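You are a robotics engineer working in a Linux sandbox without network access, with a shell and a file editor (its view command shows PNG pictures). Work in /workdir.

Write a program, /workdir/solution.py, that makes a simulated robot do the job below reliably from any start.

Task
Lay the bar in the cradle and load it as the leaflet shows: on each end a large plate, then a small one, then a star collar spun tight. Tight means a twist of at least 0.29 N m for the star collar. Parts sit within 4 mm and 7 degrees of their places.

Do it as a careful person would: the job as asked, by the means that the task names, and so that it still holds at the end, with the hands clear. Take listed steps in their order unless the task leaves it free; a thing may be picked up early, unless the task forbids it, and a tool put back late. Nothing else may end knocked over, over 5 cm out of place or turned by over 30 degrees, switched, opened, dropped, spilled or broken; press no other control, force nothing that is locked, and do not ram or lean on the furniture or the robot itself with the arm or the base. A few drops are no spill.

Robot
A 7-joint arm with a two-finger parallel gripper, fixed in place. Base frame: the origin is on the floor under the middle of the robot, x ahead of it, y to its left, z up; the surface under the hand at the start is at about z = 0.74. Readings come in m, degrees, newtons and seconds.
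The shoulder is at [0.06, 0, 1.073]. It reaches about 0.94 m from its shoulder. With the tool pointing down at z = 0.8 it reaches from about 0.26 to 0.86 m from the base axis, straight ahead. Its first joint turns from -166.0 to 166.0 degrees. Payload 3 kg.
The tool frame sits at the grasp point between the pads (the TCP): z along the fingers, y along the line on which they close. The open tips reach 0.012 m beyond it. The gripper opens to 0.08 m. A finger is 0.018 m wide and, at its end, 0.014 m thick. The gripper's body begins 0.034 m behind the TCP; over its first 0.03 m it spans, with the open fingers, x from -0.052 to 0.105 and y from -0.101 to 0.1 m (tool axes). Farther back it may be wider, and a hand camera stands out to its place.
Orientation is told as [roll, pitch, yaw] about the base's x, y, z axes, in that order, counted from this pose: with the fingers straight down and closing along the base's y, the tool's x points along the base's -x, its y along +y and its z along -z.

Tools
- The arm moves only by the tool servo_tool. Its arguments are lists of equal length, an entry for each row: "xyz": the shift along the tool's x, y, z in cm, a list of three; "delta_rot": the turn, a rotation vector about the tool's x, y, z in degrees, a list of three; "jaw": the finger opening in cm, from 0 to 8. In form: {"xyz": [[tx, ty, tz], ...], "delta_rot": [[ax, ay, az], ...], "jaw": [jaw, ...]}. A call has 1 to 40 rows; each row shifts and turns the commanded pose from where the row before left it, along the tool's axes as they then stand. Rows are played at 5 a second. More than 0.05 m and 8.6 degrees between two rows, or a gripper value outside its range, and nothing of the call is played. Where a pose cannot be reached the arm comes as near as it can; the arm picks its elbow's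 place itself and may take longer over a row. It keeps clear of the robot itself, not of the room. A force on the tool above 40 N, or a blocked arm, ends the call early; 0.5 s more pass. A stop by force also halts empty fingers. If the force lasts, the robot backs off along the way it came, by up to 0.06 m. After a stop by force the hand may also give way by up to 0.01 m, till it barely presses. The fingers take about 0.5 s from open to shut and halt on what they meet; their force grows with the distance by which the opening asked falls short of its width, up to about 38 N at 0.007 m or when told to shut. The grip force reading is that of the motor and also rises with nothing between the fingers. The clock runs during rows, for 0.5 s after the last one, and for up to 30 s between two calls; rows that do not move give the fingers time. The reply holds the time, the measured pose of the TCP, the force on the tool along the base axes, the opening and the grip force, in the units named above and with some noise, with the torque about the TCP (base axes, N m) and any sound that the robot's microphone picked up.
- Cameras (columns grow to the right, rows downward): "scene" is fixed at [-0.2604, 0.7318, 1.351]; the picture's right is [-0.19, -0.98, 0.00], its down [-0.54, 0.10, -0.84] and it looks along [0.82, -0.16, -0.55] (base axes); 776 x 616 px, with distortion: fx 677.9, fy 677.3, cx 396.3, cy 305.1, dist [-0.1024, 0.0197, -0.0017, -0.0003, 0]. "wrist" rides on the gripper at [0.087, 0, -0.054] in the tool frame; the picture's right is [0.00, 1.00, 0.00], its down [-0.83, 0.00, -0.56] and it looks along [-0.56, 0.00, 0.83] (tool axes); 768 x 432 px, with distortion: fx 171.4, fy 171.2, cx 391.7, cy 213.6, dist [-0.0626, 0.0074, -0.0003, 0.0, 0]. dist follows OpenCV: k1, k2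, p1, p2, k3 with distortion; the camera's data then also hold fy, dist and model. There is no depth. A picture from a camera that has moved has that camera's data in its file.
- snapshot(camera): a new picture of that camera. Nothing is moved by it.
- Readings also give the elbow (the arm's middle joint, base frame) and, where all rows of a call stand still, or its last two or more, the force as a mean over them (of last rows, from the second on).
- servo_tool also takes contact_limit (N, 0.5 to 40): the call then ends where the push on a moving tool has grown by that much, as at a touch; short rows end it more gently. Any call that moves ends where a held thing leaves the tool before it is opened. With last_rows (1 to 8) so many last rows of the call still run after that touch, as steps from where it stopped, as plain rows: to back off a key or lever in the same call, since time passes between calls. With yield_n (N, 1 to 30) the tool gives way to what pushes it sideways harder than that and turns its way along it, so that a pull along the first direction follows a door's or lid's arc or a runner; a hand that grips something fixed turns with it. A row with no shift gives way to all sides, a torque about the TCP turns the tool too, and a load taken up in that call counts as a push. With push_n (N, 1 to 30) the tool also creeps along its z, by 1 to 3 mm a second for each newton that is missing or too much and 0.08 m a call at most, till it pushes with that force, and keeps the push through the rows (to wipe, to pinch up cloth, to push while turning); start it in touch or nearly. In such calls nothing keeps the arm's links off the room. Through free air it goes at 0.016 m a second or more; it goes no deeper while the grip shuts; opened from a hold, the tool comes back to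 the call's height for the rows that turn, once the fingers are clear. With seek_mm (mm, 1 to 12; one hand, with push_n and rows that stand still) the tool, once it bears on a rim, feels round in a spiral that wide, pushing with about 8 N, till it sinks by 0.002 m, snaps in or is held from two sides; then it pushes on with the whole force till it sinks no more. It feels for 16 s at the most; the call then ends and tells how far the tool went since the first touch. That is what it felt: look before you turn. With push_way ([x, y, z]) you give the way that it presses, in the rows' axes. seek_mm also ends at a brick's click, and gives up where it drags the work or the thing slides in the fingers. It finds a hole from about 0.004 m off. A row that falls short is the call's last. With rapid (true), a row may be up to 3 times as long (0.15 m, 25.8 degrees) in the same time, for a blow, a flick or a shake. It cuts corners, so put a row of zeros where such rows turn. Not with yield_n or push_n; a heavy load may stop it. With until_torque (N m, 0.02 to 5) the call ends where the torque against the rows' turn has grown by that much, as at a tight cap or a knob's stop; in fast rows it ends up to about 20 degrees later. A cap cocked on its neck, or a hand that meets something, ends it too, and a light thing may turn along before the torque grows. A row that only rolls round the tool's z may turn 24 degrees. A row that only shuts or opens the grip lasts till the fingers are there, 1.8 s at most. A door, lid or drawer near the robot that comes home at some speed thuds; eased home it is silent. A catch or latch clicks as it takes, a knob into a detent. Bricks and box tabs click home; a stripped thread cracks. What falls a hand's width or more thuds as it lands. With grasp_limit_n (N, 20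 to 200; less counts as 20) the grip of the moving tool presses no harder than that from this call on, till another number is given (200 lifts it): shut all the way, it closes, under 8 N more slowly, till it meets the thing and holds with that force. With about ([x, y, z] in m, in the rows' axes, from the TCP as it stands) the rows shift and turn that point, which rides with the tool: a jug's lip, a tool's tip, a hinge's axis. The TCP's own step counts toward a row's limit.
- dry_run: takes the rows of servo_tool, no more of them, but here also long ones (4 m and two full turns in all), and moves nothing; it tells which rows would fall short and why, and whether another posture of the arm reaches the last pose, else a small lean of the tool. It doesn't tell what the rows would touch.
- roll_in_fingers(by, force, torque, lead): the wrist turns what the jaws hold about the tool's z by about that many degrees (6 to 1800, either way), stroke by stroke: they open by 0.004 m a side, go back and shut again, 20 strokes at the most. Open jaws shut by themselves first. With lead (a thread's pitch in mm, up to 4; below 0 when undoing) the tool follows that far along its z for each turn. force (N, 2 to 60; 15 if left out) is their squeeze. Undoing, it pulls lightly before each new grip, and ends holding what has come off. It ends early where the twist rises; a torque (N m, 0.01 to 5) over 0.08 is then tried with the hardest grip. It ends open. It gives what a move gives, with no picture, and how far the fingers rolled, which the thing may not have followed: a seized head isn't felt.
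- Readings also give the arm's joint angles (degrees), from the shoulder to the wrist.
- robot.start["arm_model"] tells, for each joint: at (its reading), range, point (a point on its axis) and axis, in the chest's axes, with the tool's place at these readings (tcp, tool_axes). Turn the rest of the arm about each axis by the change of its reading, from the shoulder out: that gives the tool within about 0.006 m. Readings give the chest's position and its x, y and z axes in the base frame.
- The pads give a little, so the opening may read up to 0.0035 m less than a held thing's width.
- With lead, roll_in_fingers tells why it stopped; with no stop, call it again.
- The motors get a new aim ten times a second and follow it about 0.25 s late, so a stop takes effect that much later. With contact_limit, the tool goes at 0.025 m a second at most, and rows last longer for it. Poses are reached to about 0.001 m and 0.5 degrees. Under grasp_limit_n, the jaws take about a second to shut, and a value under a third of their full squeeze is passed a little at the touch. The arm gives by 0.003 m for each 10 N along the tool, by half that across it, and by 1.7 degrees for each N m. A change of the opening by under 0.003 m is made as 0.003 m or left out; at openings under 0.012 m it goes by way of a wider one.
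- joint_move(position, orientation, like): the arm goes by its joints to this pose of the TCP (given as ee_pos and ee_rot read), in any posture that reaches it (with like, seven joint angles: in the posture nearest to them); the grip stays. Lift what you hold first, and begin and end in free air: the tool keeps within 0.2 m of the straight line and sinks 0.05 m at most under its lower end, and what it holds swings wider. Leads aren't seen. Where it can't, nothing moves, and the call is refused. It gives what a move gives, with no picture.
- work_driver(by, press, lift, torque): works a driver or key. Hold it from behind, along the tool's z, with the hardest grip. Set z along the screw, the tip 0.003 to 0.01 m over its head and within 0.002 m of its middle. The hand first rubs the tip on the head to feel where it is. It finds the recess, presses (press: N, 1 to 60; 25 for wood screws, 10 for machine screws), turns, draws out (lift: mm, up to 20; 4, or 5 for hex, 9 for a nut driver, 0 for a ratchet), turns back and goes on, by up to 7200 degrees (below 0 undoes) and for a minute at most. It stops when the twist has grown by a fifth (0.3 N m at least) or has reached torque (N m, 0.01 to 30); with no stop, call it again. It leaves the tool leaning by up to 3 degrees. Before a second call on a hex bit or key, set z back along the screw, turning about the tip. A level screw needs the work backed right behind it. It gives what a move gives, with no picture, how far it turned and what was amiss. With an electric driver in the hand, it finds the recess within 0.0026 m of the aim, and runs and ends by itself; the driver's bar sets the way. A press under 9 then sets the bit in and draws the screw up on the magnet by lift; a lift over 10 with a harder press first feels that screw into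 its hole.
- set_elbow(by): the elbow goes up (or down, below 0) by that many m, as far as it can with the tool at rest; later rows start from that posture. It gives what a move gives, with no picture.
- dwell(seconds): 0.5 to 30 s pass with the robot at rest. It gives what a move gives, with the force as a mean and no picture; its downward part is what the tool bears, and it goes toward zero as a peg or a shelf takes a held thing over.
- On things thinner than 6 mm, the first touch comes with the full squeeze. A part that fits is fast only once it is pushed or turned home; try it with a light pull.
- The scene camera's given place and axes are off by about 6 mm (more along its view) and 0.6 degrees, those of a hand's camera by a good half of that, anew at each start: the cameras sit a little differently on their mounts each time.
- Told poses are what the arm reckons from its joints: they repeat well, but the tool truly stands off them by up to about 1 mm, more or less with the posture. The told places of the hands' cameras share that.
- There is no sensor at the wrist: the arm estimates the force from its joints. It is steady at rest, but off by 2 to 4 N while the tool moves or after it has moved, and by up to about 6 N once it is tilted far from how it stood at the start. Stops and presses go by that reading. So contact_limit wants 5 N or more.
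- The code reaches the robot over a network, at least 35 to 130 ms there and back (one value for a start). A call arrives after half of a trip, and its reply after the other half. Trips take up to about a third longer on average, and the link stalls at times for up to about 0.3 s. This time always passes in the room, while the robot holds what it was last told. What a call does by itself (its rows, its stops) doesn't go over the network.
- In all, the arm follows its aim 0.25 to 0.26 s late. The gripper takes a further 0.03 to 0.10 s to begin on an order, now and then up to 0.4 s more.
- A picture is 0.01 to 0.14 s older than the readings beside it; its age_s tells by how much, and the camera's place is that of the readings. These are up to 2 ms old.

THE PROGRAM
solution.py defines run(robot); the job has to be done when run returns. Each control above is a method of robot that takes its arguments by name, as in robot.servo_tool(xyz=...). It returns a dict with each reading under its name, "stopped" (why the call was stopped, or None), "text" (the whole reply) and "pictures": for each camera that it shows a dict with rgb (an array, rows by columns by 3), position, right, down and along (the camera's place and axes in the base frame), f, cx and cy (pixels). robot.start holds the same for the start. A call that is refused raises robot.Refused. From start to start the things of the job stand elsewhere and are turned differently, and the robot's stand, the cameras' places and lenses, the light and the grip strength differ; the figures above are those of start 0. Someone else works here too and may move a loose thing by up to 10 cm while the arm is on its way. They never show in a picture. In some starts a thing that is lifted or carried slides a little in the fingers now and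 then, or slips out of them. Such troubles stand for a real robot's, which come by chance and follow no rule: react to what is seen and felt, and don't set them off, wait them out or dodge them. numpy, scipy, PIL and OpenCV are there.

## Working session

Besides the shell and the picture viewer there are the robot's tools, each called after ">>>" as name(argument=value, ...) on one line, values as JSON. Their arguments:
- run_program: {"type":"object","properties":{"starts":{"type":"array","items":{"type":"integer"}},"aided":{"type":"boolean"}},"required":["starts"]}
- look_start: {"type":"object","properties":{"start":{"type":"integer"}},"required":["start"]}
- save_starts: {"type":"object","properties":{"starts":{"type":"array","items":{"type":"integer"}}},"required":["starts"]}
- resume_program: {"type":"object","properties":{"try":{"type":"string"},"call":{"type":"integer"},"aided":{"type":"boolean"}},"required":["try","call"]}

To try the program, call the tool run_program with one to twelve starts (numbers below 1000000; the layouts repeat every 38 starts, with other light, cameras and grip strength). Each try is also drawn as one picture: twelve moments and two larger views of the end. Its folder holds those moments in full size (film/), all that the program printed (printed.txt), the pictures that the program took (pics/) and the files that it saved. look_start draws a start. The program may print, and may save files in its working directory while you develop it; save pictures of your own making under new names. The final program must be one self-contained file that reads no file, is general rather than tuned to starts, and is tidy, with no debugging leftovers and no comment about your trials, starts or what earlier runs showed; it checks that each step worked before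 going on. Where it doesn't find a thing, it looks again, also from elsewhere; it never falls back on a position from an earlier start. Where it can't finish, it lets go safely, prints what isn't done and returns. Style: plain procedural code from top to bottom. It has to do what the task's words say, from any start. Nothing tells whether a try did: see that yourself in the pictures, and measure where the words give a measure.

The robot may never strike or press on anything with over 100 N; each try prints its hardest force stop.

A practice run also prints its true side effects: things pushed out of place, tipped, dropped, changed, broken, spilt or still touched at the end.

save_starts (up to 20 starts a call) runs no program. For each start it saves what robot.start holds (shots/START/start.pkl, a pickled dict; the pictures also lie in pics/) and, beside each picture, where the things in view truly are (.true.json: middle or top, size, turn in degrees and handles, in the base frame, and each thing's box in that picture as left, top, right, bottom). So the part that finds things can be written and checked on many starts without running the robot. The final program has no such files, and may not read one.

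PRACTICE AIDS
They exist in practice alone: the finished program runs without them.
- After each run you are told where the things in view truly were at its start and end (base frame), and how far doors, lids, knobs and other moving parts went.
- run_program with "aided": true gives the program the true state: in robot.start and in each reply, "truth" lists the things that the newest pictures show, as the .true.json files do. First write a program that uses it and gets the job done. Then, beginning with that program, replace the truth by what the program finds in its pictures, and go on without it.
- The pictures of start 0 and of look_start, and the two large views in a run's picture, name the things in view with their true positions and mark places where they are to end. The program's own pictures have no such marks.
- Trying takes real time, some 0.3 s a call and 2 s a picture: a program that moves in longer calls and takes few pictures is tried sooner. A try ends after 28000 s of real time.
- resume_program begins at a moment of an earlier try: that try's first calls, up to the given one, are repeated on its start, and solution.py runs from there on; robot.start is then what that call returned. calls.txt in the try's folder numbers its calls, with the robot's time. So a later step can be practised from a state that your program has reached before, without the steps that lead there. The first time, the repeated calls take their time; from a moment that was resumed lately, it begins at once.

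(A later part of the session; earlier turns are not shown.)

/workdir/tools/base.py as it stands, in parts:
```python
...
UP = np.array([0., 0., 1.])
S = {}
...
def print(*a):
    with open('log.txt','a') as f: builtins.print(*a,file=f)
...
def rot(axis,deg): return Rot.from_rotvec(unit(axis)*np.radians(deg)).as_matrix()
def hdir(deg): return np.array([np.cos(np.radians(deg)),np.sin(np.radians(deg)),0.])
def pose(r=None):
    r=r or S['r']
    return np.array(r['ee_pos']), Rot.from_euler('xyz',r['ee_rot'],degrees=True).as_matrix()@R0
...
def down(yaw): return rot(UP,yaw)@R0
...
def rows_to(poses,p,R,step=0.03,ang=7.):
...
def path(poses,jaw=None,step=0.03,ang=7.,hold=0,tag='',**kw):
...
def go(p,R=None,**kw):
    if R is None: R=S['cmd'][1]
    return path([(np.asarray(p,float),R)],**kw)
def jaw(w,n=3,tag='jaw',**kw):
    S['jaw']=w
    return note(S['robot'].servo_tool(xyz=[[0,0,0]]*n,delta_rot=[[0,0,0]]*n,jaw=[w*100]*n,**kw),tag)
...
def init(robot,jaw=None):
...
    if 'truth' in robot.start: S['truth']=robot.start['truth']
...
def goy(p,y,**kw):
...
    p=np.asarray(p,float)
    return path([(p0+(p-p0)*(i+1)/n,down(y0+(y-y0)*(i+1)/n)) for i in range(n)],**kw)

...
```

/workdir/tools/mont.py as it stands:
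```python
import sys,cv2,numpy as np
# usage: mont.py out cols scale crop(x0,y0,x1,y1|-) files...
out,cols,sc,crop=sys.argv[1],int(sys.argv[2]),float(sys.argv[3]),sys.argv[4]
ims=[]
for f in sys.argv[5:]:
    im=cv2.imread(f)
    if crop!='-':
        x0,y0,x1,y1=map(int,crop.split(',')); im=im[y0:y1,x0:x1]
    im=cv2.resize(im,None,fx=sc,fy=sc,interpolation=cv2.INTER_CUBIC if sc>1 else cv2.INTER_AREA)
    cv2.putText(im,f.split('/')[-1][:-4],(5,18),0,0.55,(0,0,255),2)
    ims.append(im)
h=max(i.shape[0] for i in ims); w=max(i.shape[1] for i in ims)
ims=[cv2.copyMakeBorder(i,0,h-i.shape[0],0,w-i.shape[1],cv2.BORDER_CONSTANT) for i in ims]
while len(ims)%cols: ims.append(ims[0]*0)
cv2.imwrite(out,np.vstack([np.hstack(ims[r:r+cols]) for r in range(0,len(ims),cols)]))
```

```bash
cd /workdir; for d in runs/015_start21 runs/016_start37; do echo $d; grep -e 'REL c' -e STOP -e '>>' -e '^first' -e torque $d/log.txt | grep -v '^jaw' | cut -c1-170 | head -40; done
```

```text
runs/015_start21
bar down t 16.7 p [0.5232, 0.4517, 0.8261] rot [0.0, 0.0, 134.7] F [0.8, 2.1, -4.6] T [0.01, 0.03, 0.03] w 0.0275 g 41.1 STOP stopped in row 7: the force on the tool chan
   REL collar ax 127.3 lat -0.0 up 0.0 134.0 90 [0.801, 0.848]
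   REL collar ax 127.3 lat -0.0 up 0.0 132.0 90 [0.801, 0.849]
insert t 84.2 p [0.5971, 0.3781, 0.8304] rot [0.2, 0.0, 134.8] F [0.5, 0.0, 0.1] T [0.22, 0.02, -0.33] w 0.0504 g 40.9 STOP stopped in row 15: the force on the tool chang
   REL collar ax 104.7 lat -0.0 up 0.0 -137.0 90 [0.801, 0.849]
first t 86.1 p [0.5987, 0.3801, 0.8297] rot [29.6, 0.3, 135.0] F [1.8, -2.7, 0.1] T [0.06, -0.31, -0.32] w 0.0504 g 41.3  
   REL collar ax 104.7 lat -0.0 up 0.0 -135.0 90 [0.792, 0.858]
   REL collar ax 104.7 lat -0.0 up 0.0 -135.0 90 [0.791, 0.858]
   torque 0.13435028842544403 axial 0.848528137423857
   REL collar ax 104.7 lat -0.0 up 0.0 -135.0 90 [0.799, 0.851]
   torque 0.07071067811865475 axial 0.9899494936611664
   REL collar ax 103.9 lat 0.7 up 0.0 -135.0 90 [0.791, 0.859]
   torque 0.1202081528017131 axial 0.9899494936611665
   REL collar ax 103.9 lat 0.7 up 0.0 45.0 90 [0.792, 0.858]
   torque 0.16263455967290594 axial 1.6263455967290588
   REL collar ax 103.2 lat 1.4 up 0.0 46.0 90 [0.798, 0.851]
   torque 0.26162950903902255 axial 2.2627416997969516
   REL collar ax 103.2 lat 2.8 up 0.0 46.0 90 [0.791, 0.859]
   torque 0.17677669529663687 axial -1.060660171779822
   REL collar ax 102.5 lat 3.5 up 0.0 -134.0 90 [0.792, 0.858]
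   torque 0.09192388155425119 axial -2.1920310216782974
   REL collar ax 103.2 lat 2.8 up 0.0 -134.0 90 [0.798, 0.851]
   torque 0.3818376618407357 axial 0.9899494936611658
   REL collar ax 102.5 lat 3.5 up 0.0 -134.0 90 [0.791, 0.859]
   torque 0.29698484809834996 axial 1.1313708498984751
   REL collar ax 102.5 lat 4.9 up 0.0 47.0 90 [0.793, 0.857]
   torque 0.2545584412271571 axial 1.2727922061357848
   REL collar ax 101.8 lat 5.7 up 0.0 47.0 90 [0.797, 0.852]
   torque 0.1767766952966369 axial 1.3435028842544399
   REL collar ax 101.8 lat 7.1 up 0.0 47.0 90 [0.791, 0.859]
   torque 0.3252691193458119 axial 3.6062445840513924
   REL collar ax 101.8 lat 7.1 up 0.0 -132.0 90 [0.793, 0.857]
   torque 0.38183766184073564 axial 1.2727922061357844
   REL collar ax 101.8 lat 8.5 up 0.0 -132.0 90 [0.797, 0.853]
   torque 0.24041630560342617 axial 2.8991378028648445
   REL collar ax 100.4 lat 9.9 up 0.0 -132.0 90 [0.791, 0.859]
   torque 0.4666904755831214 axial 5.1618795026617965
   REL collar ax 101.1 lat 10.6 up 0.0 48.0 90 [0.792, 0.858]
   torque 0.5868986283848344 axial 7.353910524340093
   REL collar ax 100.4 lat 11.3 up 0.0 49.0 90 [0.797, 0.853]
runs/016_start37grep: runs/016_start37/log.txt: No such file or directory
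```

```bash
cd /workdir; for d in runs/015_start37; do echo $d; grep -e 'REL' -e STOP -e '>>' -e '^first' -e '^stroke' -e '^push' $d/log.txt | sed 's/ w 0.0.* g [0-9.]*//' | awk '/^stroke/{printf "\n%s",$0; next} /REL/{printf " | %s %s %s %s",$2,$4,$6,$8; next} {printf "\n%s",$0}' | sed 's/ p \[[^]]*\]//' | cut -c1-200; done; ls runs/015_start37/pics/*wrist.png | tail -36 | head -4;  ls runs/015_start37/pics/*wrist.png | tail -2
```

```text
runs/015_start37
 | bar -0.7 0.7 0.0 | large 125.2 0.7 -1.0 | large 124.5 -0.0 1.0 | large 67.9 -0.0 1.0 | bar -1.4 0.0 0.0 | large 67.9 -0.0 -1.0 | small 125.2 -0.7 0.0 | small 124.5 -0.0 0.0 | small 101.1 0.7 0.0 | 
push t 66.4 rot [0.1, 0.1, 44.7] F [1.7, -0.7, 2.8] T [-0.07, -0.07, 0.03]   | small 79.2 -0.0 -1.0 | bar -1.4 0.0 0.0 | small 79.2 -0.0 -1.0 | collar 128.7 -0.0 0.0 | collar 128.7 -0.0 0.0
insert t 86.7 rot [-0.1, 0.2, 134.7] F [0.3, -1.3, -0.3] T [-0.01, 0.01, -0.12] STOP stopped in row 14: the force on the tool changed by as much as was asked; the commanded po | collar 105.4 0.7 0.0 |
first t 88.8 rot [29.9, 0.0, 135.0] F [2.7, -2.9, 0.1] T [-0.05, -0.29, -0.21]   | collar 105.4 -0.7 0.0 | bar -0.7 -0.7 0.0 | collar 105.4 -0.7 0.0
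stroke t 99.7 rot [31.4, -12.9, 127.4] F [-1.48, -4.65, 0.28] T [-0.05, -0.13, -0.18]   | collar 105.4 -0.7 0.0 | bar -0.7 -0.7 0.0 | small 79.9 -0.7 -1.0
stroke t 108.7 rot [31.1, -13.0, 128.0] F [-1.56, -7.28, 0.11] T [0.06, -0.01, 0.12]   | collar 105.4 0.7 0.0 | bar -1.4 0.0 0.0 | small 79.9 0.7 -1.0
stroke t 118.1 rot [31.4, -12.9, 127.8] F [-4.14, -7.21, 1.04] T [0.05, -0.22, -0.11]   | collar 103.9 0.7 0.0 | bar -1.4 0.0 0.0 | small 79.9 0.7 -1.0
stroke t 127.2 rot [31.2, -12.9, 128.0] F [-5.02, -11.38, 0.94] T [0.09, 0.03, -0.11]   | collar 103.9 0.7 0.0 | bar -1.4 0.0 0.0 | small 79.9 0.7 -1.0
stroke t 136.4 rot [31.1, -13.1, 127.7] F [-4.95, -12.16, 1.06] T [0.08, 0.04, -0.15]   | collar 103.9 2.1 0.0 | bar -0.7 0.7 0.0 | small 79.2 1.4 -1.0
stroke t 145.8 rot [30.8, -13.0, 128.1] F [-5.55, -9.93, 0.93] T [0.03, -0.14, -0.01]   | collar 103.2 2.8 0.0 | bar -0.7 0.7 0.0 | small 79.9 2.1 -1.0
stroke t 155.1 rot [31.1, -13.0, 128.0] F [-3.99, -8.02, 1.33] T [-0.07, -0.19, -0.02]   | collar 103.2 2.8 0.0 | bar -0.7 0.7 0.0 | small 79.9 3.5 -1.0
stroke t 164.0 rot [30.9, -12.9, 128.4] F [-4.85, -10.74, 0.07] T [0.06, -0.02, -0.15]   | collar 103.2 4.2 0.0 | bar -0.7 0.7 0.0 | small 79.9 3.5 -1.0
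stroke t 173.5 rot [30.9, -13.1, 128.4] F [-4.44, -11.45, 0.82] T [0.01, -0.08, -0.13]   | collar 102.5 4.9 0.0 | bar -1.4 1.4 0.0 | small 79.2 4.2 -1.0
stroke t 182.3 rot [30.8, -12.9, 128.6] F [-6.84, -10.93, 0.93] T [-0.05, -0.18, -0.08]   | collar 101.8 5.7 0.0 | bar -0.7 2.1 0.0 | small 79.9 4.9 -1.0
stroke t 191.7 rot [31.0, -12.8, 128.7] F [-7.08, -13.4, 4.39] T [0.18, -0.44, -0.01]   | collar 102.5 6.4 0.0 | bar -0.7 2.1 0.0 | small 79.2 5.7 -1.0
stroke t 201.5 rot [31.0, -13.2, 128.8] F [-3.36, -9.28, 1.33] T [0.02, -0.06, 0.11]   | collar 101.8 7.1 0.0 | bar -0.7 2.1 0.0 | small 79.2 7.1 -1.0
stroke t 210.5 rot [31.0, -13.0, 128.9] F [-2.95, -13.4, 0.56] T [-0.07, -0.19, 0.21]   | collar 101.8 8.5 0.0 | bar -0.7 3.5 0.0 | small 79.2 7.1 -1.0
stroke t 219.5 rot [30.7, -13.1, 129.2] F [-4.63, -14.21, 2.68] T [0.15, -0.37, 0.22]   | collar 101.1 9.2 0.0 | bar -0.7 3.5 0.0 | small 79.2 8.5 -1.0
stroke t 232.6 rot [30.7, -12.6, 128.6] F [5.17, -7.21, -5.07] T [-0.1, -0.31, -0.12]   | collar 100.4 8.5 0.0 | bar -0.7 3.5 0.0 | small 79.9 7.8 -1.0
stroke t 246.0 rot [30.5, -12.5, 128.7] F [5.36, -10.54, -4.84] T [0.06, -0.21, -0.1]   | collar 101.1 9.2 0.0 | bar -0.7 3.5 0.0 | small 79.9 7.8 -1.0
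stroke t 259.1 rot [30.8, -12.7, 128.8] F [4.3, -10.57, -2.35] T [-0.11, -0.33, -0.16]   | collar 101.1 9.2 0.0 | bar -0.7 3.5 0.0 | small 79.9 7.8 -1.0
stroke t 268.6 rot [30.8, -13.0, 129.7] F [0.23, -15.43, 1.01] T [0.08, 0.01, 0.36]   | collar 100.4 12.7 0.0 | bar -0.7 4.9 0.0 | small 79.2 11.3 -1.0
stroke t 281.9 rot [30.3, -12.6, 129.1] F [8.7, -7.56, -4.43] T [-0.07, -0.31, -0.03]   | collar 99.7 12.0 0.0 | bar -0.7 4.9 0.0 | small 79.9 10.6 -1.0
stroke t 295.3 rot [30.5, -12.6, 129.1] F [7.11, -13.12, -4.35] T [-0.12, -0.23, -0.05]   | collar 99.7 12.0 0.0 | bar -2.1 4.9 0.0 | small 79.9 10.6 -1.0
stroke t 308.6 rot [30.6, -12.5, 129.5] F [4.8, -14.87, -5.24] T [-0.1, -0.31, 0.21]   | collar 99.7 12.0 0.0 | bar -2.1 4.9 0.0 | small 78.5 10.6 -1.0
stroke t 321.7 rot [30.5, -12.6, 129.6] F [6.22, -14.64, -6.89] T [0.13, -0.34, 0.11]   | collar 98.3 12.0 0.0 | bar -2.8 4.2 0.0 | small 78.5 10.6 -1.0
stroke t 334.9 rot [30.6, -12.6, 129.7] F [7.78, -15.7, -7.53] T [0.1, -0.26, 0.21]   | collar 97.6 14.1 0.0 | bar -4.2 5.7 0.0 | small 77.8 12.7 -1.0
stroke t 348.2 rot [30.3, -12.8, 129.9] F [8.15, -13.03, -6.51] T [-0.08, -0.28, 0.31]   | collar 96.9 14.8 0.0 | bar -4.9 6.4 0.0 | small 75.7 13.4 -1.0
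stroke t 361.3 rot [30.5, -12.7, 129.9] F [8.57, -13.21, -10.06] T [0.02, -0.11, 0.27]   | collar 96.2 15.6 0.0 | bar -5.7 5.7 0.0 | small 75.0 14.1 -1.0
stroke t 374.6 rot [30.5, -12.8, 130.3] F [1.83, -17.15, 0.09] T [0.04, -0.49, 0.39]   | collar 94.0 19.1 0.0 | bar -7.1 7.1 0.0 | small 73.5 17.0 -1.0
stroke t 387.9 rot [30.0, -12.6, 129.9] F [12.26, -6.84, -4.95] T [-0.05, -0.18, 0.08]   | collar 94.0 19.1 0.0 | bar -7.8 7.8 0.0 | small 73.5 17.0 -1.0
stroke t 401.2 rot [30.0, -12.5, 130.2] F [7.66, -11.18, -4.82] T [0.06, -0.47, 0.0]   | collar 93.3 18.4 0.0 | bar -7.8 7.8 0.0 | small 72.8 16.3 -1.0
stroke t 414.3 rot [30.4, -12.8, 130.9] F [3.58, -17.86, -2.01] T [0.18, -0.06, 0.51]   | collar 91.2 23.3 0.0 | bar -9.2 9.2 0.0 | small 71.4 20.5 -1.0
stroke t 427.6 rot [29.8, -12.5, 130.1] F [12.17, -5.27, -3.51] T [0.11, -0.4, 0.02]   | collar 91.2 20.5 0.0 | bar -9.9 8.5 0.0 | small 70.7 18.4 -1.0
stroke t 436.6 rot [30.5, -12.9, 130.8] F [4.12, -16.46, 1.27] T [0.01, -0.13, 0.28]   | collar 90.5 24.0 0.0 | bar -9.9 9.9 0.0 | small 70.7 21.2 -1.0
stroke t 446.2 rot [29.5, -12.6, 131.8] F [8.8, -9.79, 0.04] T [0.11, -0.19, 0.65]   | collar 89.1 25.5 0.0 | bar -10.6 10.6 0.0 | small 69.3 22.6 -1.0
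runs/015_start37/pics/079_wrist.png
runs/015_start37/pics/082_wrist.png
runs/015_start37/pics/085_wrist.png
runs/015_start37/pics/092_wrist.png
runs/015_start37/pics/272_wrist.png
runs/015_start37/pics/274_wrist.png
```

```bash
cd /workdir; grep -e 'REL bar' runs/015_start37/log.txt | awk '{printf "%s%s ",$11,$12}'; echo; grep -e 'REL coll' runs/015_start37/log.txt | awk '{printf "%s%s ",$11,$12}'; echo; grep -A7 -e '^stroke t 219' runs/015_start37/log.txt | cut -c1-170;  grep -B2 -A2 -e '^stroke t 232' runs/015_start37/log.txt | cut -c1-170; python3 tools/mont.py out/a.png 2 2.6 250,130,550,350 runs/015_start37/pics/{079,085,092,272}_wrist.png
```

```text
[0.8,0.85] [0.8,0.85] [0.8,0.85] [0.8,0.85] [0.8,0.85] [0.799,0.85] [0.799,0.851] [0.798,0.852] [0.797,0.853] [0.796,0.853] [0.795,0.854] [0.795,0.854] [0.795,0.854] [0.795,0.854] [0.795,0.854] [0.795,0.854] [0.795,0.854] [0.795,0.854] [0.794,0.856] [0.795,0.854] [0.795,0.854] [0.799,0.85] [0.794,0.856] [0.795,0.855] [0.796,0.854] [0.798,0.852] [0.794,0.856] [0.8,0.85] [0.794,0.856] [0.8,0.85] [0.795,0.855] [0.8,0.85] [0.795,0.854] [0.795,0.854] [0.795,0.854] [0.795,0.855] [0.794,0.856] [0.795,0.854] 
[0.801,0.849] [0.801,0.849] [0.801,0.849] [0.791,0.858] [0.792,0.858] [0.798,0.852] [0.791,0.859] [0.792,0.858] [0.799,0.851] [0.791,0.858] [0.792,0.858] [0.799,0.851] [0.791,0.858] [0.792,0.858] [0.799,0.851] [0.791,0.858] [0.792,0.858] [0.799,0.851] [0.791,0.858] [0.791,0.858] [0.799,0.851] [0.792,0.858] [0.792,0.858] [0.798,0.852] [0.791,0.859] [0.794,0.855] [0.79,0.859] [0.794,0.856] [0.79,0.86] [0.799,0.851] [0.793,0.857] [0.797,0.853] [0.79,0.86] [0.799,0.851] [0.791,0.859] [0.791,0.859] [0.8,0.85] 
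stroke t 219.5 p [0.4929, 0.4977, 0.8266] rot [30.7, -13.1, 129.2] F [-4.63, -14.21, 2.68] T [0.15, -0.37, 0.22] w 0.0507 g 29.4  
   torque 0.3676955262170047 axial 6.85893577750951
jaw t 220.9 p [0.493, 0.4976, 0.8266] rot [30.7, -13.1, 129.3] F [-1.59, -2.1, 0.87] T [0.12, -0.35, -0.1] w 0.0655 g 0.0  
   REL collar ax 101.1 lat 9.2 up 0.0 -132.0 90 [0.791, 0.858]
   REL bar ax -0.7 lat 3.5 up 0.0 -132.0 90 [0.795, 0.854]
   REL small ax 79.2 lat 8.5 up -1.0 -133.0 90 [0.784, 0.865]
 t 223.6 p [0.4926, 0.4984, 0.8274] rot [-31.2, -12.6, 144.1] F [0.9, -1.6, -1.7] T [-0.04, -0.25, -0.03] w 0.0655 g 0.0  
jaw t 229.2 p [0.4935, 0.4986, 0.8281] rot [-31.0, -12.8, 143.7] F [3.99, -1.17, -1.33] T [0.11, -0.08, -0.03] w 0.0598 g 29.1  
 t 223.6 p [0.4926, 0.4984, 0.8274] rot [-31.2, -12.6, 144.1] F [0.9, -1.6, -1.7] T [-0.04, -0.25, -0.03] w 0.0655 g 0.0  
jaw t 229.2 p [0.4935, 0.4986, 0.8281] rot [-31.0, -12.8, 143.7] F [3.99, -1.17, -1.33] T [0.11, -0.08, -0.03] w 0.0598 g 29.1  
stroke t 232.6 p [0.4952, 0.5003, 0.8245] rot [30.7, -12.6, 128.6] F [5.17, -7.21, -5.07] T [-0.1, -0.31, -0.12] w 0.0598 g 29.1  
   torque 0.14849242404917495 axial 8.061017305526642
jaw t 234.3 p [0.4953, 0.5002, 0.8245] rot [30.7, -12.6, 128.7] F [0.43, -2.04, -0.57] T [0.07, -0.13, -0.12] w 0.0658 g 0.0  
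```

View /workdir/out/a.png

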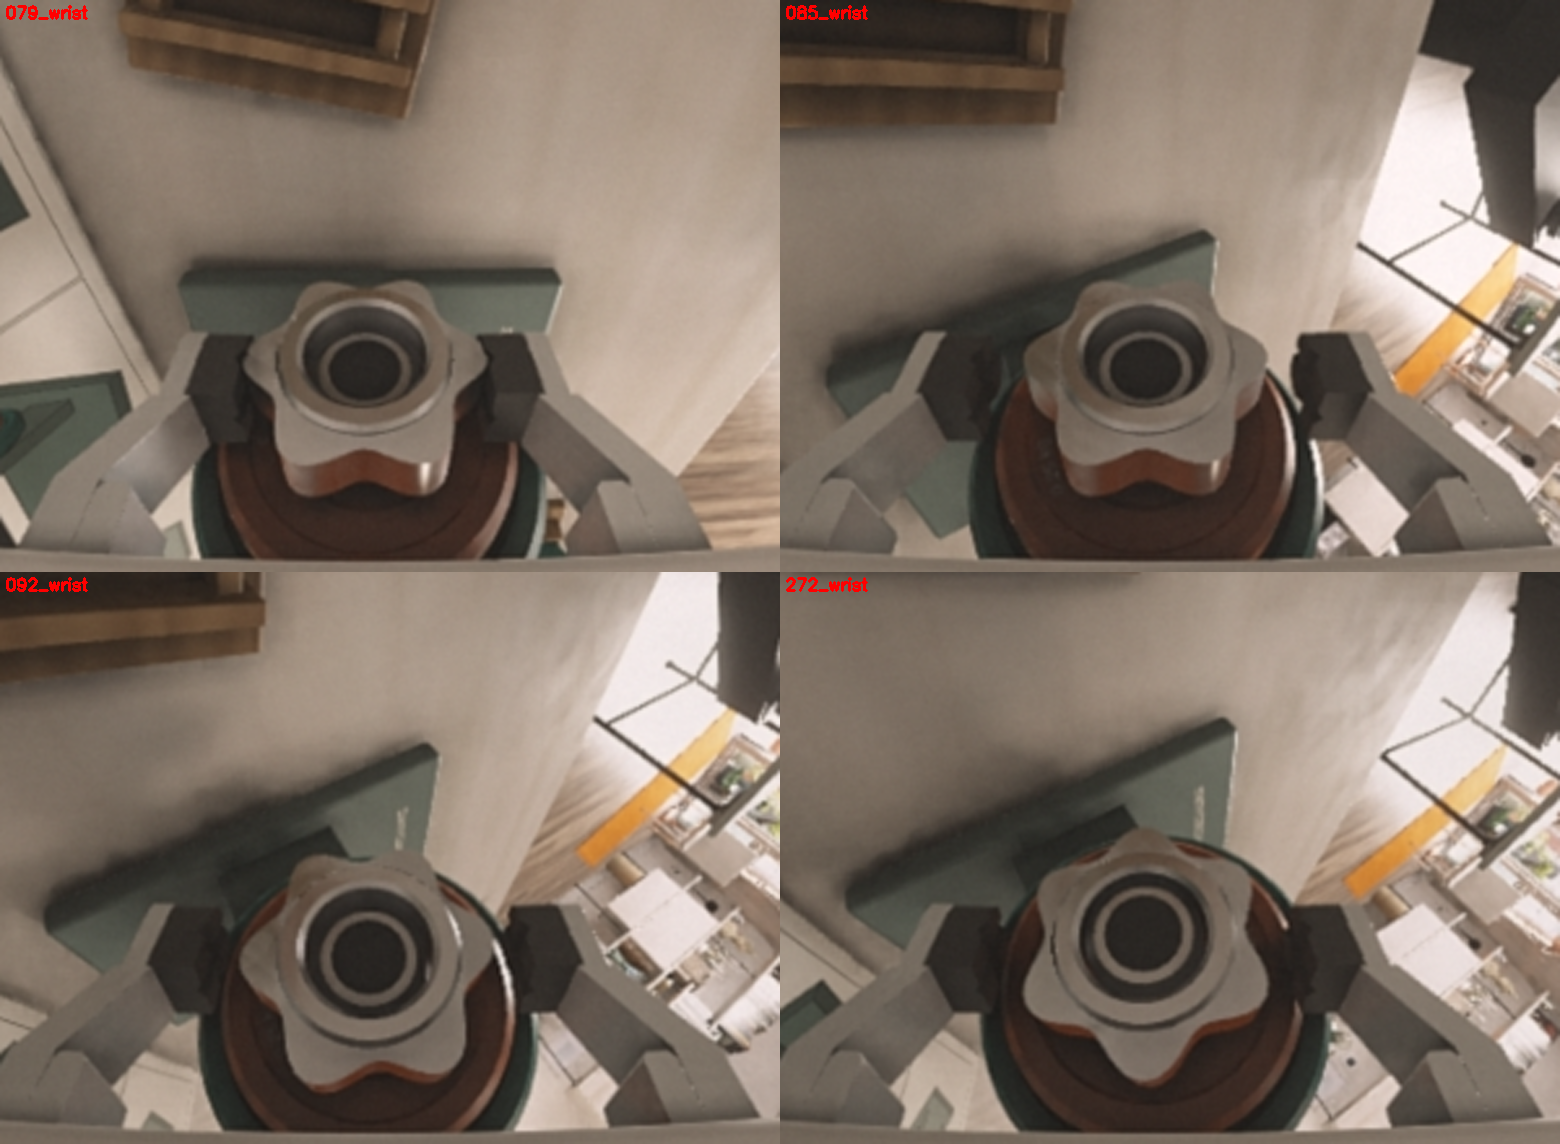

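```bash
cd /workdir; cp exp.py tools/exp_thread.py; cat > exp.py <<'E'
def run(robot):
    init(robot)
    c=np.array([0.42,0.42,0.95]); u=hdir(-45); Rv=down(135)
    goy(c,135,hold=3)
    def at(ax,th,tilt,off):
        Q=rot(-u,th); Rt=rot(np.cross(UP,u),tilt)@Rv
        return c+u*ax+Q@(UP*off), Q@Rt
    def err(tag): print('ERR',tag,1e3*(pose()[0]-S['cmd'][0]),np.degrees(Rot.from_matrix(pose()[1]@S['cmd'][1].T).as_rotvec()))
    for k in range(6):
        path([at(0,th,15,0.003) for th in (30,10,-10,-30)],ang=8); err('a')
        path([at(-0.005*(th+30)/360,th,15,0.003) for th in (-10,10,30)],ang=6,hold=2); err('b')
    for k in range(6):
        path([at(0,th,15,0.003) for th in (30,10,-10,-30)],jaw=0.066,ang=8); err('c')
        jaw(0,1)
        path([at(-0.005*(th+30)/360,th,15,0.003) for th in (-10,10,30)],ang=6,hold=2); err('d')
        jaw(0.066,1)
    for k in range(8):
        go(S['cmd'][0]+[0.0003,0,0],hold=2); err('small step')
    print(robot.dry_run(xyz=[[0,0,30],[50,0,0]],delta_rot=[[0,0,0],[0,0,0]],jaw=[8,8]))
E
cat tools/base.py exp.py > solution.py
```

```text
(no output)
```

>>> run_program(starts=[37])

```text
start 37: the program ran to its end; ended at 103 s after 46 calls; force stops 0; side effects: none; picture: runs/016_start37/film.png
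truly, at the start (base frame, m): dumbbell cradle middle [0.417, 0.559, 0.788], turned -45.0 degrees; dumbbell bar middle [0.347, 0.44, 0.762], turned -129.0 degrees; large weight plate middle [0.205, 0.625, 0.794], turned 53.0 degrees; small weight plate middle [0.165, 0.659, 0.784], turned -127.0 degrees; large weight plate middle [0.556, 0.458, 0.794], turned -147.0 degrees; small weight plate middle [0.582, 0.412, 0.784], turned 33.0 degrees; star collar middle [0.123, 0.689, 0.772], turned 136.0 degrees; star collar middle [0.611, 0.369, 0.772], turned -64.0 degrees; plate stand middle [0.583, 0.413, 0.751], turned -57.0 degrees
truly, at the end (base frame, m): dumbbell cradle middle [0.417, 0.559, 0.788], turned -45.0 degrees; dumbbell bar middle [0.347, 0.44, 0.762], turned -129.0 degrees; large weight plate middle [0.205, 0.625, 0.794], turned 53.0 degrees; small weight plate middle [0.165, 0.659, 0.784], turned -127.0 degrees; large weight plate middle [0.556, 0.458, 0.794], turned -147.0 degrees; small weight plate middle [0.582, 0.412, 0.784], turned 33.0 degrees; star collar middle [0.123, 0.689, 0.772], turned 136.0 degrees; star collar middle [0.611, 0.369, 0.772], turned -64.0 degrees; plate stand middle [0.583, 0.413, 0.751], turned -57.0 degrees; leaflet middle [0.575, 0.697, 0.873], turned -43.0 degrees; plate stand middle [0.165, 0.658, 0.751], turned -37.0 degrees
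```

```bash
cd /workdir; grep -e ERR -e stopped runs/016_start37/log.txt | cut -c1-700
```

```text
ERR a [ 0.4607 -0.3393  0.1019] [ 0.0097 -0.1997 -0.2603]
ERR b [0.2286 0.7501 0.9019] [ 0.0574 -0.1616 -0.0067]
ERR a [0.4607 0.8607 0.3019] [ 0.0884 -0.2585  0.3174]
ERR b [0.0286 1.6501 0.2019] [-0.101  -0.2833  0.1936]
ERR a [0.5607 1.6607 0.7019] [ 0.2091 -0.0993  0.217 ]
ERR b [0.7286 2.5501 0.7019] [-0.0808 -0.1452  0.4157]
ERR a [0.8607 2.9607 0.8019] [ 0.3222 -0.4347  0.4506]
ERR b [0.3286 3.4501 0.8019] [ 0.2558 -0.255   0.2482]
ERR a [0.9607 4.1607 0.1019] [ 0.1669 -0.317   0.5952]
ERR b [1.0286 4.5501 0.7019] [ 0.3155 -0.332   0.3258]
ERR a [0.7607 4.7607 0.2019] [ 0.2094 -0.0988  0.517 ]
ERR b [1.3286 5.4501 0.0019] [ 0.0582 -0.1613  0.5933]
ERR c [1.5607 5.9607 0.5019] [-0.0492 -0.2794  0.5398]
ERR d [1.7286 6.4501 0.3019] [-0.061 -0.007  0.638]
ERR c [1.3607 7.3607 1.2019] [ 0.2873 -0.1573  0.5946]
ERR d [2.0286 7.3501 0.4019] [ 0.0583 -0.1612  0.6933]
ERR c [2.2607 8.1607 1.2019] [ 0.2277 -0.2365  0.8949]
ERR d [1.7286 8.3501 0.5019] [ 0.1182 -0.2382  0.7709]
ERR c [2.1607 9.0607 0.7019] [ 0.1846 -0.4556  0.5732]
ERR d [2.3286 9.2501 0.8019] [ 0.0986 -0.3767  0.6488]
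ERR c [2.0607 9.2607 1.3019] [ 0.4612 -0.4125  0.7278]
ERR d [ 2.1286 10.0501  0.7019] [ 0.3172 -0.3304  0.9258]
ERR c [ 2.8607 10.8607  1.0019] [ 0.3252 -0.4325  1.2506]
ERR d [ 2.8286 11.8501  0.9019] [ 0.1188 -0.2379  1.0709]
ERR small step [ 2.5286 11.8501  0.9019] [ 0.1188 -0.2379  1.0709]
ERR small step [ 2.2286 11.8501  0.9019] [ 0.1188 -0.2379  1.0709]
ERR small step [ 3.0286 11.4501  1.0019] [ 0.1188 -0.2379  1.0709]
ERR small step [ 2.7286 11.5501  1.0019] [ 0.1188 -0.2379  1.0709]
ERR small step [ 2.4286 11.5501  1.0019] [ 0.1188 -0.2379  1.0709]
ERR small step [ 3.1286 11.1501  0.9019] [ 0.1188 -0.2379  1.0709]
ERR small step [ 2.7286 11.1501  0.9019] [ 0.1188 -0.2379  1.0709]
ERR small step [ 2.4286 11.1501  0.9019] [ 0.1188 -0.2379  1.0709]
{'stopped': None, 'text': 'every row is in reach', 'every row is in reach': '', 'pictures': {}}
```

```bash
cd /workdir; cat > tools/drift.py <<'E'
import sys; sys.path.insert(0,'tools')
from base import *
import builtins
c=np.array([0.42,0.42,0.95]); u=hdir(-45); Rv=down(135)
def at(ax,th,tilt,off):
    Q=rot(-u,th); Rt=rot(np.cross(UP,u),tilt)@Rv
    return c+u*ax+Q@(UP*off), Q@Rt
calls=[]; cur=(c,Rv)
for k in range(12):
    for poses,ang in (([at(0,th,15,0.003) for th in (30,10,-10,-30)],8),([at(-0.005*(th+30)/360,th,15,0.003) for th in (-10,10,30)],6)):
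        calls.append(rows_to(poses,*cur,0.03,ang)); cur=poses[-1]
for dx in (1,2,3,9):
  for dr in (1,2,9):
    for order in (0,1):
        p,R=c.copy(),Rv.copy()
        for xyz,rr in calls:
            for x,r in zip(xyz,rr):
                x=np.round(x,dx)/100; Q=Rot.from_rotvec(np.radians(np.round(r,dr))).as_matrix()
                if order: R=R@Q; p=p+R@x
                else: p=p+R@x; R=R@Q
        builtins.print(dx,dr,order,1e3*(p-cur[0]),np.degrees(Rot.from_matrix(R@cur[1].T).as_rotvec()))
builtins.print(np.round(calls[2][0],4),np.round(calls[3][0],4))
E
python3 tools/drift.py | head -60
```

```text
1 1 0 [  6.8497 -10.0276  -0.2151] [-0.9067  0.6627 -3.3327]
1 1 1 [ 7.3745 -9.8657 -0.3794] [-0.9067  0.6627 -3.3327]
1 2 0 [ 7.1912 -9.7672 -0.264 ] [ 0.1728 -0.1857  0.9783]
1 2 1 [ 7.716  -9.6085 -0.4277] [ 0.1728 -0.1857  0.9783]
1 9 0 [ 7.1159 -9.8259 -0.2628] [ 0. -0. -0.]
1 9 1 [ 7.6405 -9.6674 -0.4263] [ 0. -0. -0.]
2 1 0 [ 3.4151 11.1469  0.2307] [-0.9067  0.6627 -3.3327]
2 1 1 [ 3.9421 11.4177 -7.192 ] [-0.9067  0.6627 -3.3327]
2 2 0 [ 2.8738 11.3033  0.4685] [ 0.1728 -0.1857  0.9783]
2 2 1 [ 3.4597 11.6801 -6.9885] [ 0.1728 -0.1857  0.9783]
2 9 0 [ 2.9945 11.2679  0.4429] [ 0. -0. -0.]
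2 9 1 [ 3.5725 11.6331 -7.0143] [ 0. -0. -0.]
3 1 0 [ 0.0034 -0.0316 -0.1964] [-0.9067  0.6627 -3.3327]
3 1 1 [ 0.3152  0.038  -7.6765] [-0.9067  0.6627 -3.3327]
3 2 0 [-0.1027  0.0192 -0.1414] [ 0.1728 -0.1857  0.9783]
3 2 1 [ 0.2782  0.1855 -7.6617] [ 0.1728 -0.1857  0.9783]
3 9 0 [-0.0783  0.0072 -0.1478] [ 0. -0. -0.]
3 9 1 [ 0.2921  0.1638 -7.6676] [ 0. -0. -0.]
9 1 0 [ 0.082  -0.0393 -0.049 ] [-0.9067  0.6627 -3.3327]
9 1 1 [ 0.39    0.0271 -7.5002] [-0.9067  0.6627 -3.3327]
9 2 0 [-0.0244  0.0124  0.0065] [ 0.1728 -0.1857  0.9783]
9 2 1 [ 0.3524  0.1749 -7.4848] [ 0.1728 -0.1857  0.9783]
9 9 0 [ 0.  0. -0.] [ 0. -0. -0.]
9 9 1 [ 0.3664  0.1529 -7.4908] [ 0. -0. -0.]
[[ 0.0805 -0.     -0.0216]
 [ 0.0016  0.0342  0.0058]
 [ 0.0005  0.0347  0.002 ]
 [-0.0005  0.0347 -0.002 ]
 [ 0.0016  0.0342  0.0058]
 [ 0.0005  0.0347  0.002 ]
 [-0.0005  0.0347 -0.002 ]
 [ 0.0016  0.0342  0.0058]
 [ 0.0005  0.0347  0.002 ]
 [-0.0005  0.0347 -0.002 ]] [[-0.0055 -0.0257  0.0062]
 [-0.0061 -0.0259  0.004 ]
 [-0.0067 -0.026   0.0018]
 [-0.0073 -0.0259 -0.0004]
 [-0.0055 -0.0257  0.0062]
 [-0.0061 -0.0259  0.004 ]
 [-0.0067 -0.026   0.0018]
 [-0.0073 -0.0259 -0.0004]
 [-0.0055 -0.0257  0.0062]
 [-0.0061 -0.0259  0.004 ]
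 [-0.0067 -0.026   0.0018]
 [-0.0073 -0.0259 -0.0004]]
```

```bash
cd /workdir && ls && cat tools/base.py && cat tools/exp_thread.py && ls runs
```

```text
exp.py
out
pics
runs
shots
solution.py
start0
tools
import numpy as np, cv2, pickle, time
from scipy.spatial.transform import Rotation as Rot
np.set_printoptions(precision=4, suppress=True, linewidth=200)
R0 = np.diag([-1., 1., -1.])
UP = np.array([0., 0., 1.])
S = {}
import builtins
def print(*a):
    with open('log.txt','a') as f: builtins.print(*a,file=f)
def unit(v): v=np.asarray(v,float); return v/np.linalg.norm(v)
def rot(axis,deg): return Rot.from_rotvec(unit(axis)*np.radians(deg)).as_matrix()
def hdir(deg): return np.array([np.cos(np.radians(deg)),np.sin(np.radians(deg)),0.])
def pose(r=None):
    r=r or S['r']
    return np.array(r['ee_pos']), Rot.from_euler('xyz',r['ee_rot'],degrees=True).as_matrix()@R0
def rpy(R): return Rot.from_matrix(R@R0).as_euler('xyz',degrees=True)
def down(yaw): return rot(UP,yaw)@R0
def note(r,tag=''):
    if 'ee_pos' in r: S['r']=r
    if 'truth' in r: S['truth']=r['truth']
    print(tag,'t',r.get('t'),'p',r.get('ee_pos'),'rot',r.get('ee_rot'),'F',r.get('mean force',r.get('force')),'T',r.get('wrist_torque'),'w',r.get('width'),'g',r.get('grip_force'),'STOP' if r['stopped'] else '',(r['stopped'] or '')[:90])
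    extra=[l for l in r['text'].split('\n') if not l.startswith(('t:','ee_','force:','wrist_t','width','grip_f','joint','elbow','chest','pictures','stopped in','stops so','mean f'))]
    if extra: print('      >>',' | '.join(extra)[:600])
    return r
def rows_to(poses,p,R,step=0.03,ang=7.):
    xyz=[];dr=[]
    for p1,R1 in poses:
        rv=Rot.from_matrix(R.T@R1).as_rotvec()
        n=max(1,int(np.ceil(max(np.linalg.norm(p1-p)/step,np.degrees(np.linalg.norm(rv))/ang))))
        d=(p1-p)/n; dR=Rot.from_rotvec(rv/n).as_matrix()
        for i in range(n):
            xyz.append((100*R.T@d).tolist()); dr.append(np.degrees(rv/n).tolist()); R=R@dR
        p,R=p1,R1
    return xyz,dr
def path(poses,jaw=None,step=0.03,ang=7.,hold=0,tag='',**kw):
    if jaw is not None: S['jaw']=jaw
    p,R=S['cmd']
    xyz,dr=rows_to(poses,p,R,step,ang)
    xyz+=[[0,0,0]]*hold; dr+=[[0,0,0]]*hold
    S['cmd']=poses[-1]
    for i in range(0,len(xyz),40):
        r=note(S['robot'].servo_tool(xyz=xyz[i:i+40],delta_rot=dr[i:i+40],jaw=[S['jaw']*100]*len(xyz[i:i+40]),**kw),tag)
        if r['stopped'] or 'out of reach' in r['text']: S['cmd']=pose(); break
    return r
def go(p,R=None,**kw):
    if R is None: R=S['cmd'][1]
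    return path([(np.asarray(p,float),R)],**kw)
def jaw(w,n=3,tag='jaw',**kw):
    S['jaw']=w
    return note(S['robot'].servo_tool(xyz=[[0,0,0]]*n,delta_rot=[[0,0,0]]*n,jaw=[w*100]*n,**kw),tag)
def snap(cam='wrist'):
    r=S['robot'].snapshot(camera=cam)
    if 'truth' in r: S['truth']=r['truth']
    return r
def things(name):
    t=S['truth']; t=t['things'] if isinstance(t,dict) else t
    return [x for x in t if name in x['name']]
def show(name=''):
    for t in things(name): print('   TRUTH',t['name'],t['centre'],t.get('yaw'),t.get('tilt'),{k:v for k,v in t.items() if k not in('name','centre','yaw','tilt','size','box','foot_top_z')})
def init(robot,jaw=None):
    S['robot']=robot; S['r']=robot.start; S['cmd']=pose(); S['jaw']=0.08 if jaw is None else jaw
    if 'truth' in robot.start: S['truth']=robot.start['truth']
def azim(p): return np.degrees(np.arctan2(p[1],p[0]-0.06))
def near_yaw(y,p,period=180,mid=45):
    c=azim(p)+mid
    return c+(y-c+period/2)%period-period/2
def cur_yaw():
    p,R=S['cmd']; return near_yaw(rpy(R)[2],p,360)
def goy(p,y,**kw):
    p0,R=S['cmd']; y0=cur_yaw(); n=int(abs(y-y0)//60)+1
    p=np.asarray(p,float)
    return path([(p0+(p-p0)*(i+1)/n,down(y0+(y-y0)*(i+1)/n)) for i in range(n)],**kw)

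def find(name,near):
    t=min(things(name),key=lambda t:np.linalg.norm(np.array(t['centre'])-near))
    return np.array(t['centre']),t
def rel(name,c,u):
    p,t=find(name,c+u*0.1); d=p-c; v=np.cross(UP,u)
    print('   REL',name,'ax %.1f lat %.1f up %.1f'%(d@u*1e3,d@v*1e3,d[2]*1e3),t['yaw'],t['tilt'],t['foot_top_z'])
def push_home(c,u,ye,frm,to,name):
    goy(c+u*(frm+0.025)+[0,0,0.08],ye,jaw=0.0); goy(c+u*(frm+0.025)+[0,0,0.029],ye)
    goy(c+u*(to+0.012)+[0,0,0.029],ye,step=0.004,contact_limit=10,tag='push'); snap(); rel(name,c,u); rel('bar',c,u)
    goy(pose()[0]+u*0.006,ye); goy(pose()[0]+[0,0,0.08],ye); snap(); rel(name,c,u)
def plate(name,c,e,a,near,h,stop,w):
    u=hdir(e)
    p,_=find(name,near); y=near_yaw(a-90,p); ye=y+e-a
    goy(p*[1,1,0]+[0,0,0.93],y,jaw=0.036); snap(); p,_=find(name,near)
    goy(p*[1,1,0]+[0,0,0.88],y);goy(p+[0,0,h],y,hold=2)
    jaw(0,5); goy(p*[1,1,0]+[0,0,0.92],y,hold=3,tag='lift')
    q=c+u*0.125
    goy(q+[0,0,0.09],ye); goy(q+[0,0,h],ye,hold=3); snap(); rel(name,c,u)
    d=find(name,q)[0]-q; d-=u*(d@u)
    goy(q+[0,0,h]-d,ye,hold=3); snap(); rel(name,c,u)
    goy(c+u*stop+[0,0,h]-d,ye,step=0.004,contact_limit=10,tag='insert'); snap(); rel(name,c,u); rel('bar',c,u)
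    jaw(w,4); goy(pose()[0]+[0,0,0.07],ye); snap(); rel(name,c,u)
    return ye
def run(robot):
    init(robot)
    b,t=find('bar',np.zeros(3)); y=near_yaw(t['yaw']+90,b,mid=90)
    goy(b+[0,0,0.15],y); snap('scene'); b,t=find('bar',b); y=near_yaw(t['yaw']+90,b,mid=90)
    goy(b+[0,0,0.08],y); goy(b+[0,0,0.001],y,hold=2); jaw(0,5); goy(b+[0,0,0.11],y,hold=2)
    c,t=find('cradle',b); c[2]=0.825; e=near_yaw(t['yaw'],c,mid=90)
    goy(c+[0,0,0.05],e); snap('scene');c,t=find('cradle',b); c[2]=0.825; e=near_yaw(t['yaw'],c,mid=90)
    goy(c+[0,0,0.03],e); goy(c-[0,0,0.003],e,step=0.005,contact_limit=12,tag='bar down'); jaw(0.05,4); goy(c+[0,0,0.12],e); snap('scene')
    e-=180; u=hdir(e); rel('bar',c,u)
    near=c+u*0.25
    pl,_=find('large',near); pk,_=find('collar',near); d=pk-pl; a=np.degrees(np.arctan2(d[1],d[0]))
    ye=plate('large',c,e,a,near,0.037,0.068,0.02)
    ye=plate('small',c,e,a,near+u*0.1,0.028,0.099,0.0175)
    push_home(c,u,ye,0.106,0.086,'small')
    p,_=find('collar',near); y=a+180
    goy(p*[1,1,0]+[0,0,0.93],y,jaw=0.075); snap(); p,_=find('collar',near); goy(p+[0,0,0.005],y,hold=2); snap()
    jaw(0,5); goy(p*[1,1,0]+[0,0,0.9],y,hold=3,tag='lift'); snap()
    ye=e+180; q=c+u*0.128
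    goy(q+[0,0,0.08],ye); goy(q+[0,0,0.005],ye,hold=3); snap(); rel('collar',c,u)
    d=find('collar',q)[0]-q; d-=u*(d@u)
    goy(q+[0,0,0.005]-d,ye,hold=3); snap(); rel('collar',c,u)
    goy(c+u*0.1+[0,0,0.005]-d,ye,step=0.002,contact_limit=7,tag='insert'); snap(); rel('collar',c,u); rel('bar',c,u)
    ax=(pose()[0]-c)@u
    Rv=down(ye)
    def at(ax,th,tilt,off):
        Q=rot(-u,th); Rt=rot(np.cross(UP,u),tilt)@Rv
        return c+u*ax+Q@(UP*off), Q@Rt
    path([at(ax-0.001,th,0,0.005) for th in (10,20,30)],step=0.003,ang=5,tag='first',push_n=5,push_way=[-1,0,0]); S['cmd']=pose()
    snap(); rel('collar',c,u); rel('bar',c,u)
    path([at((pose()[0]-c)@u,30,0,0.005)],hold=2)
    jaw(0.07,3); snap(); rel('collar',c,u)
    if find('collar',c+u*0.1)[0][2]<0.81: return
    for k in range(32):
        ax=(find('collar',c+u*0.1)[0]-c)@u+0.003
        ax=max(ax,0.101)
        path([at(ax,th,15,0.003) for th in (30,10,-10,-30)],jaw=0.066,ang=8)
        jaw(0,1)
        r=path([at(ax-0.005*(th+30)/360,th,15,0.003) for th in (-10,10,30)],ang=6,tag='stroke',hold=2)
        print('   torque',np.array(r['wrist_torque'])@u,'axial',np.array(r['force'])@u)
        jaw(0.066,1); snap(); rel('collar',c,u); rel('bar',c,u); rel('small',c,u)
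    goy(pose()[0]+u*0.03+[0,0,0.1],ye); snap()
003_start10
004_start1
005_start1
006_start1
007_start1
008_start1
009_start3
010_start3
011_start0
012_start0
013_start1
014_start21
015_start21
015_start37
016_start37
```

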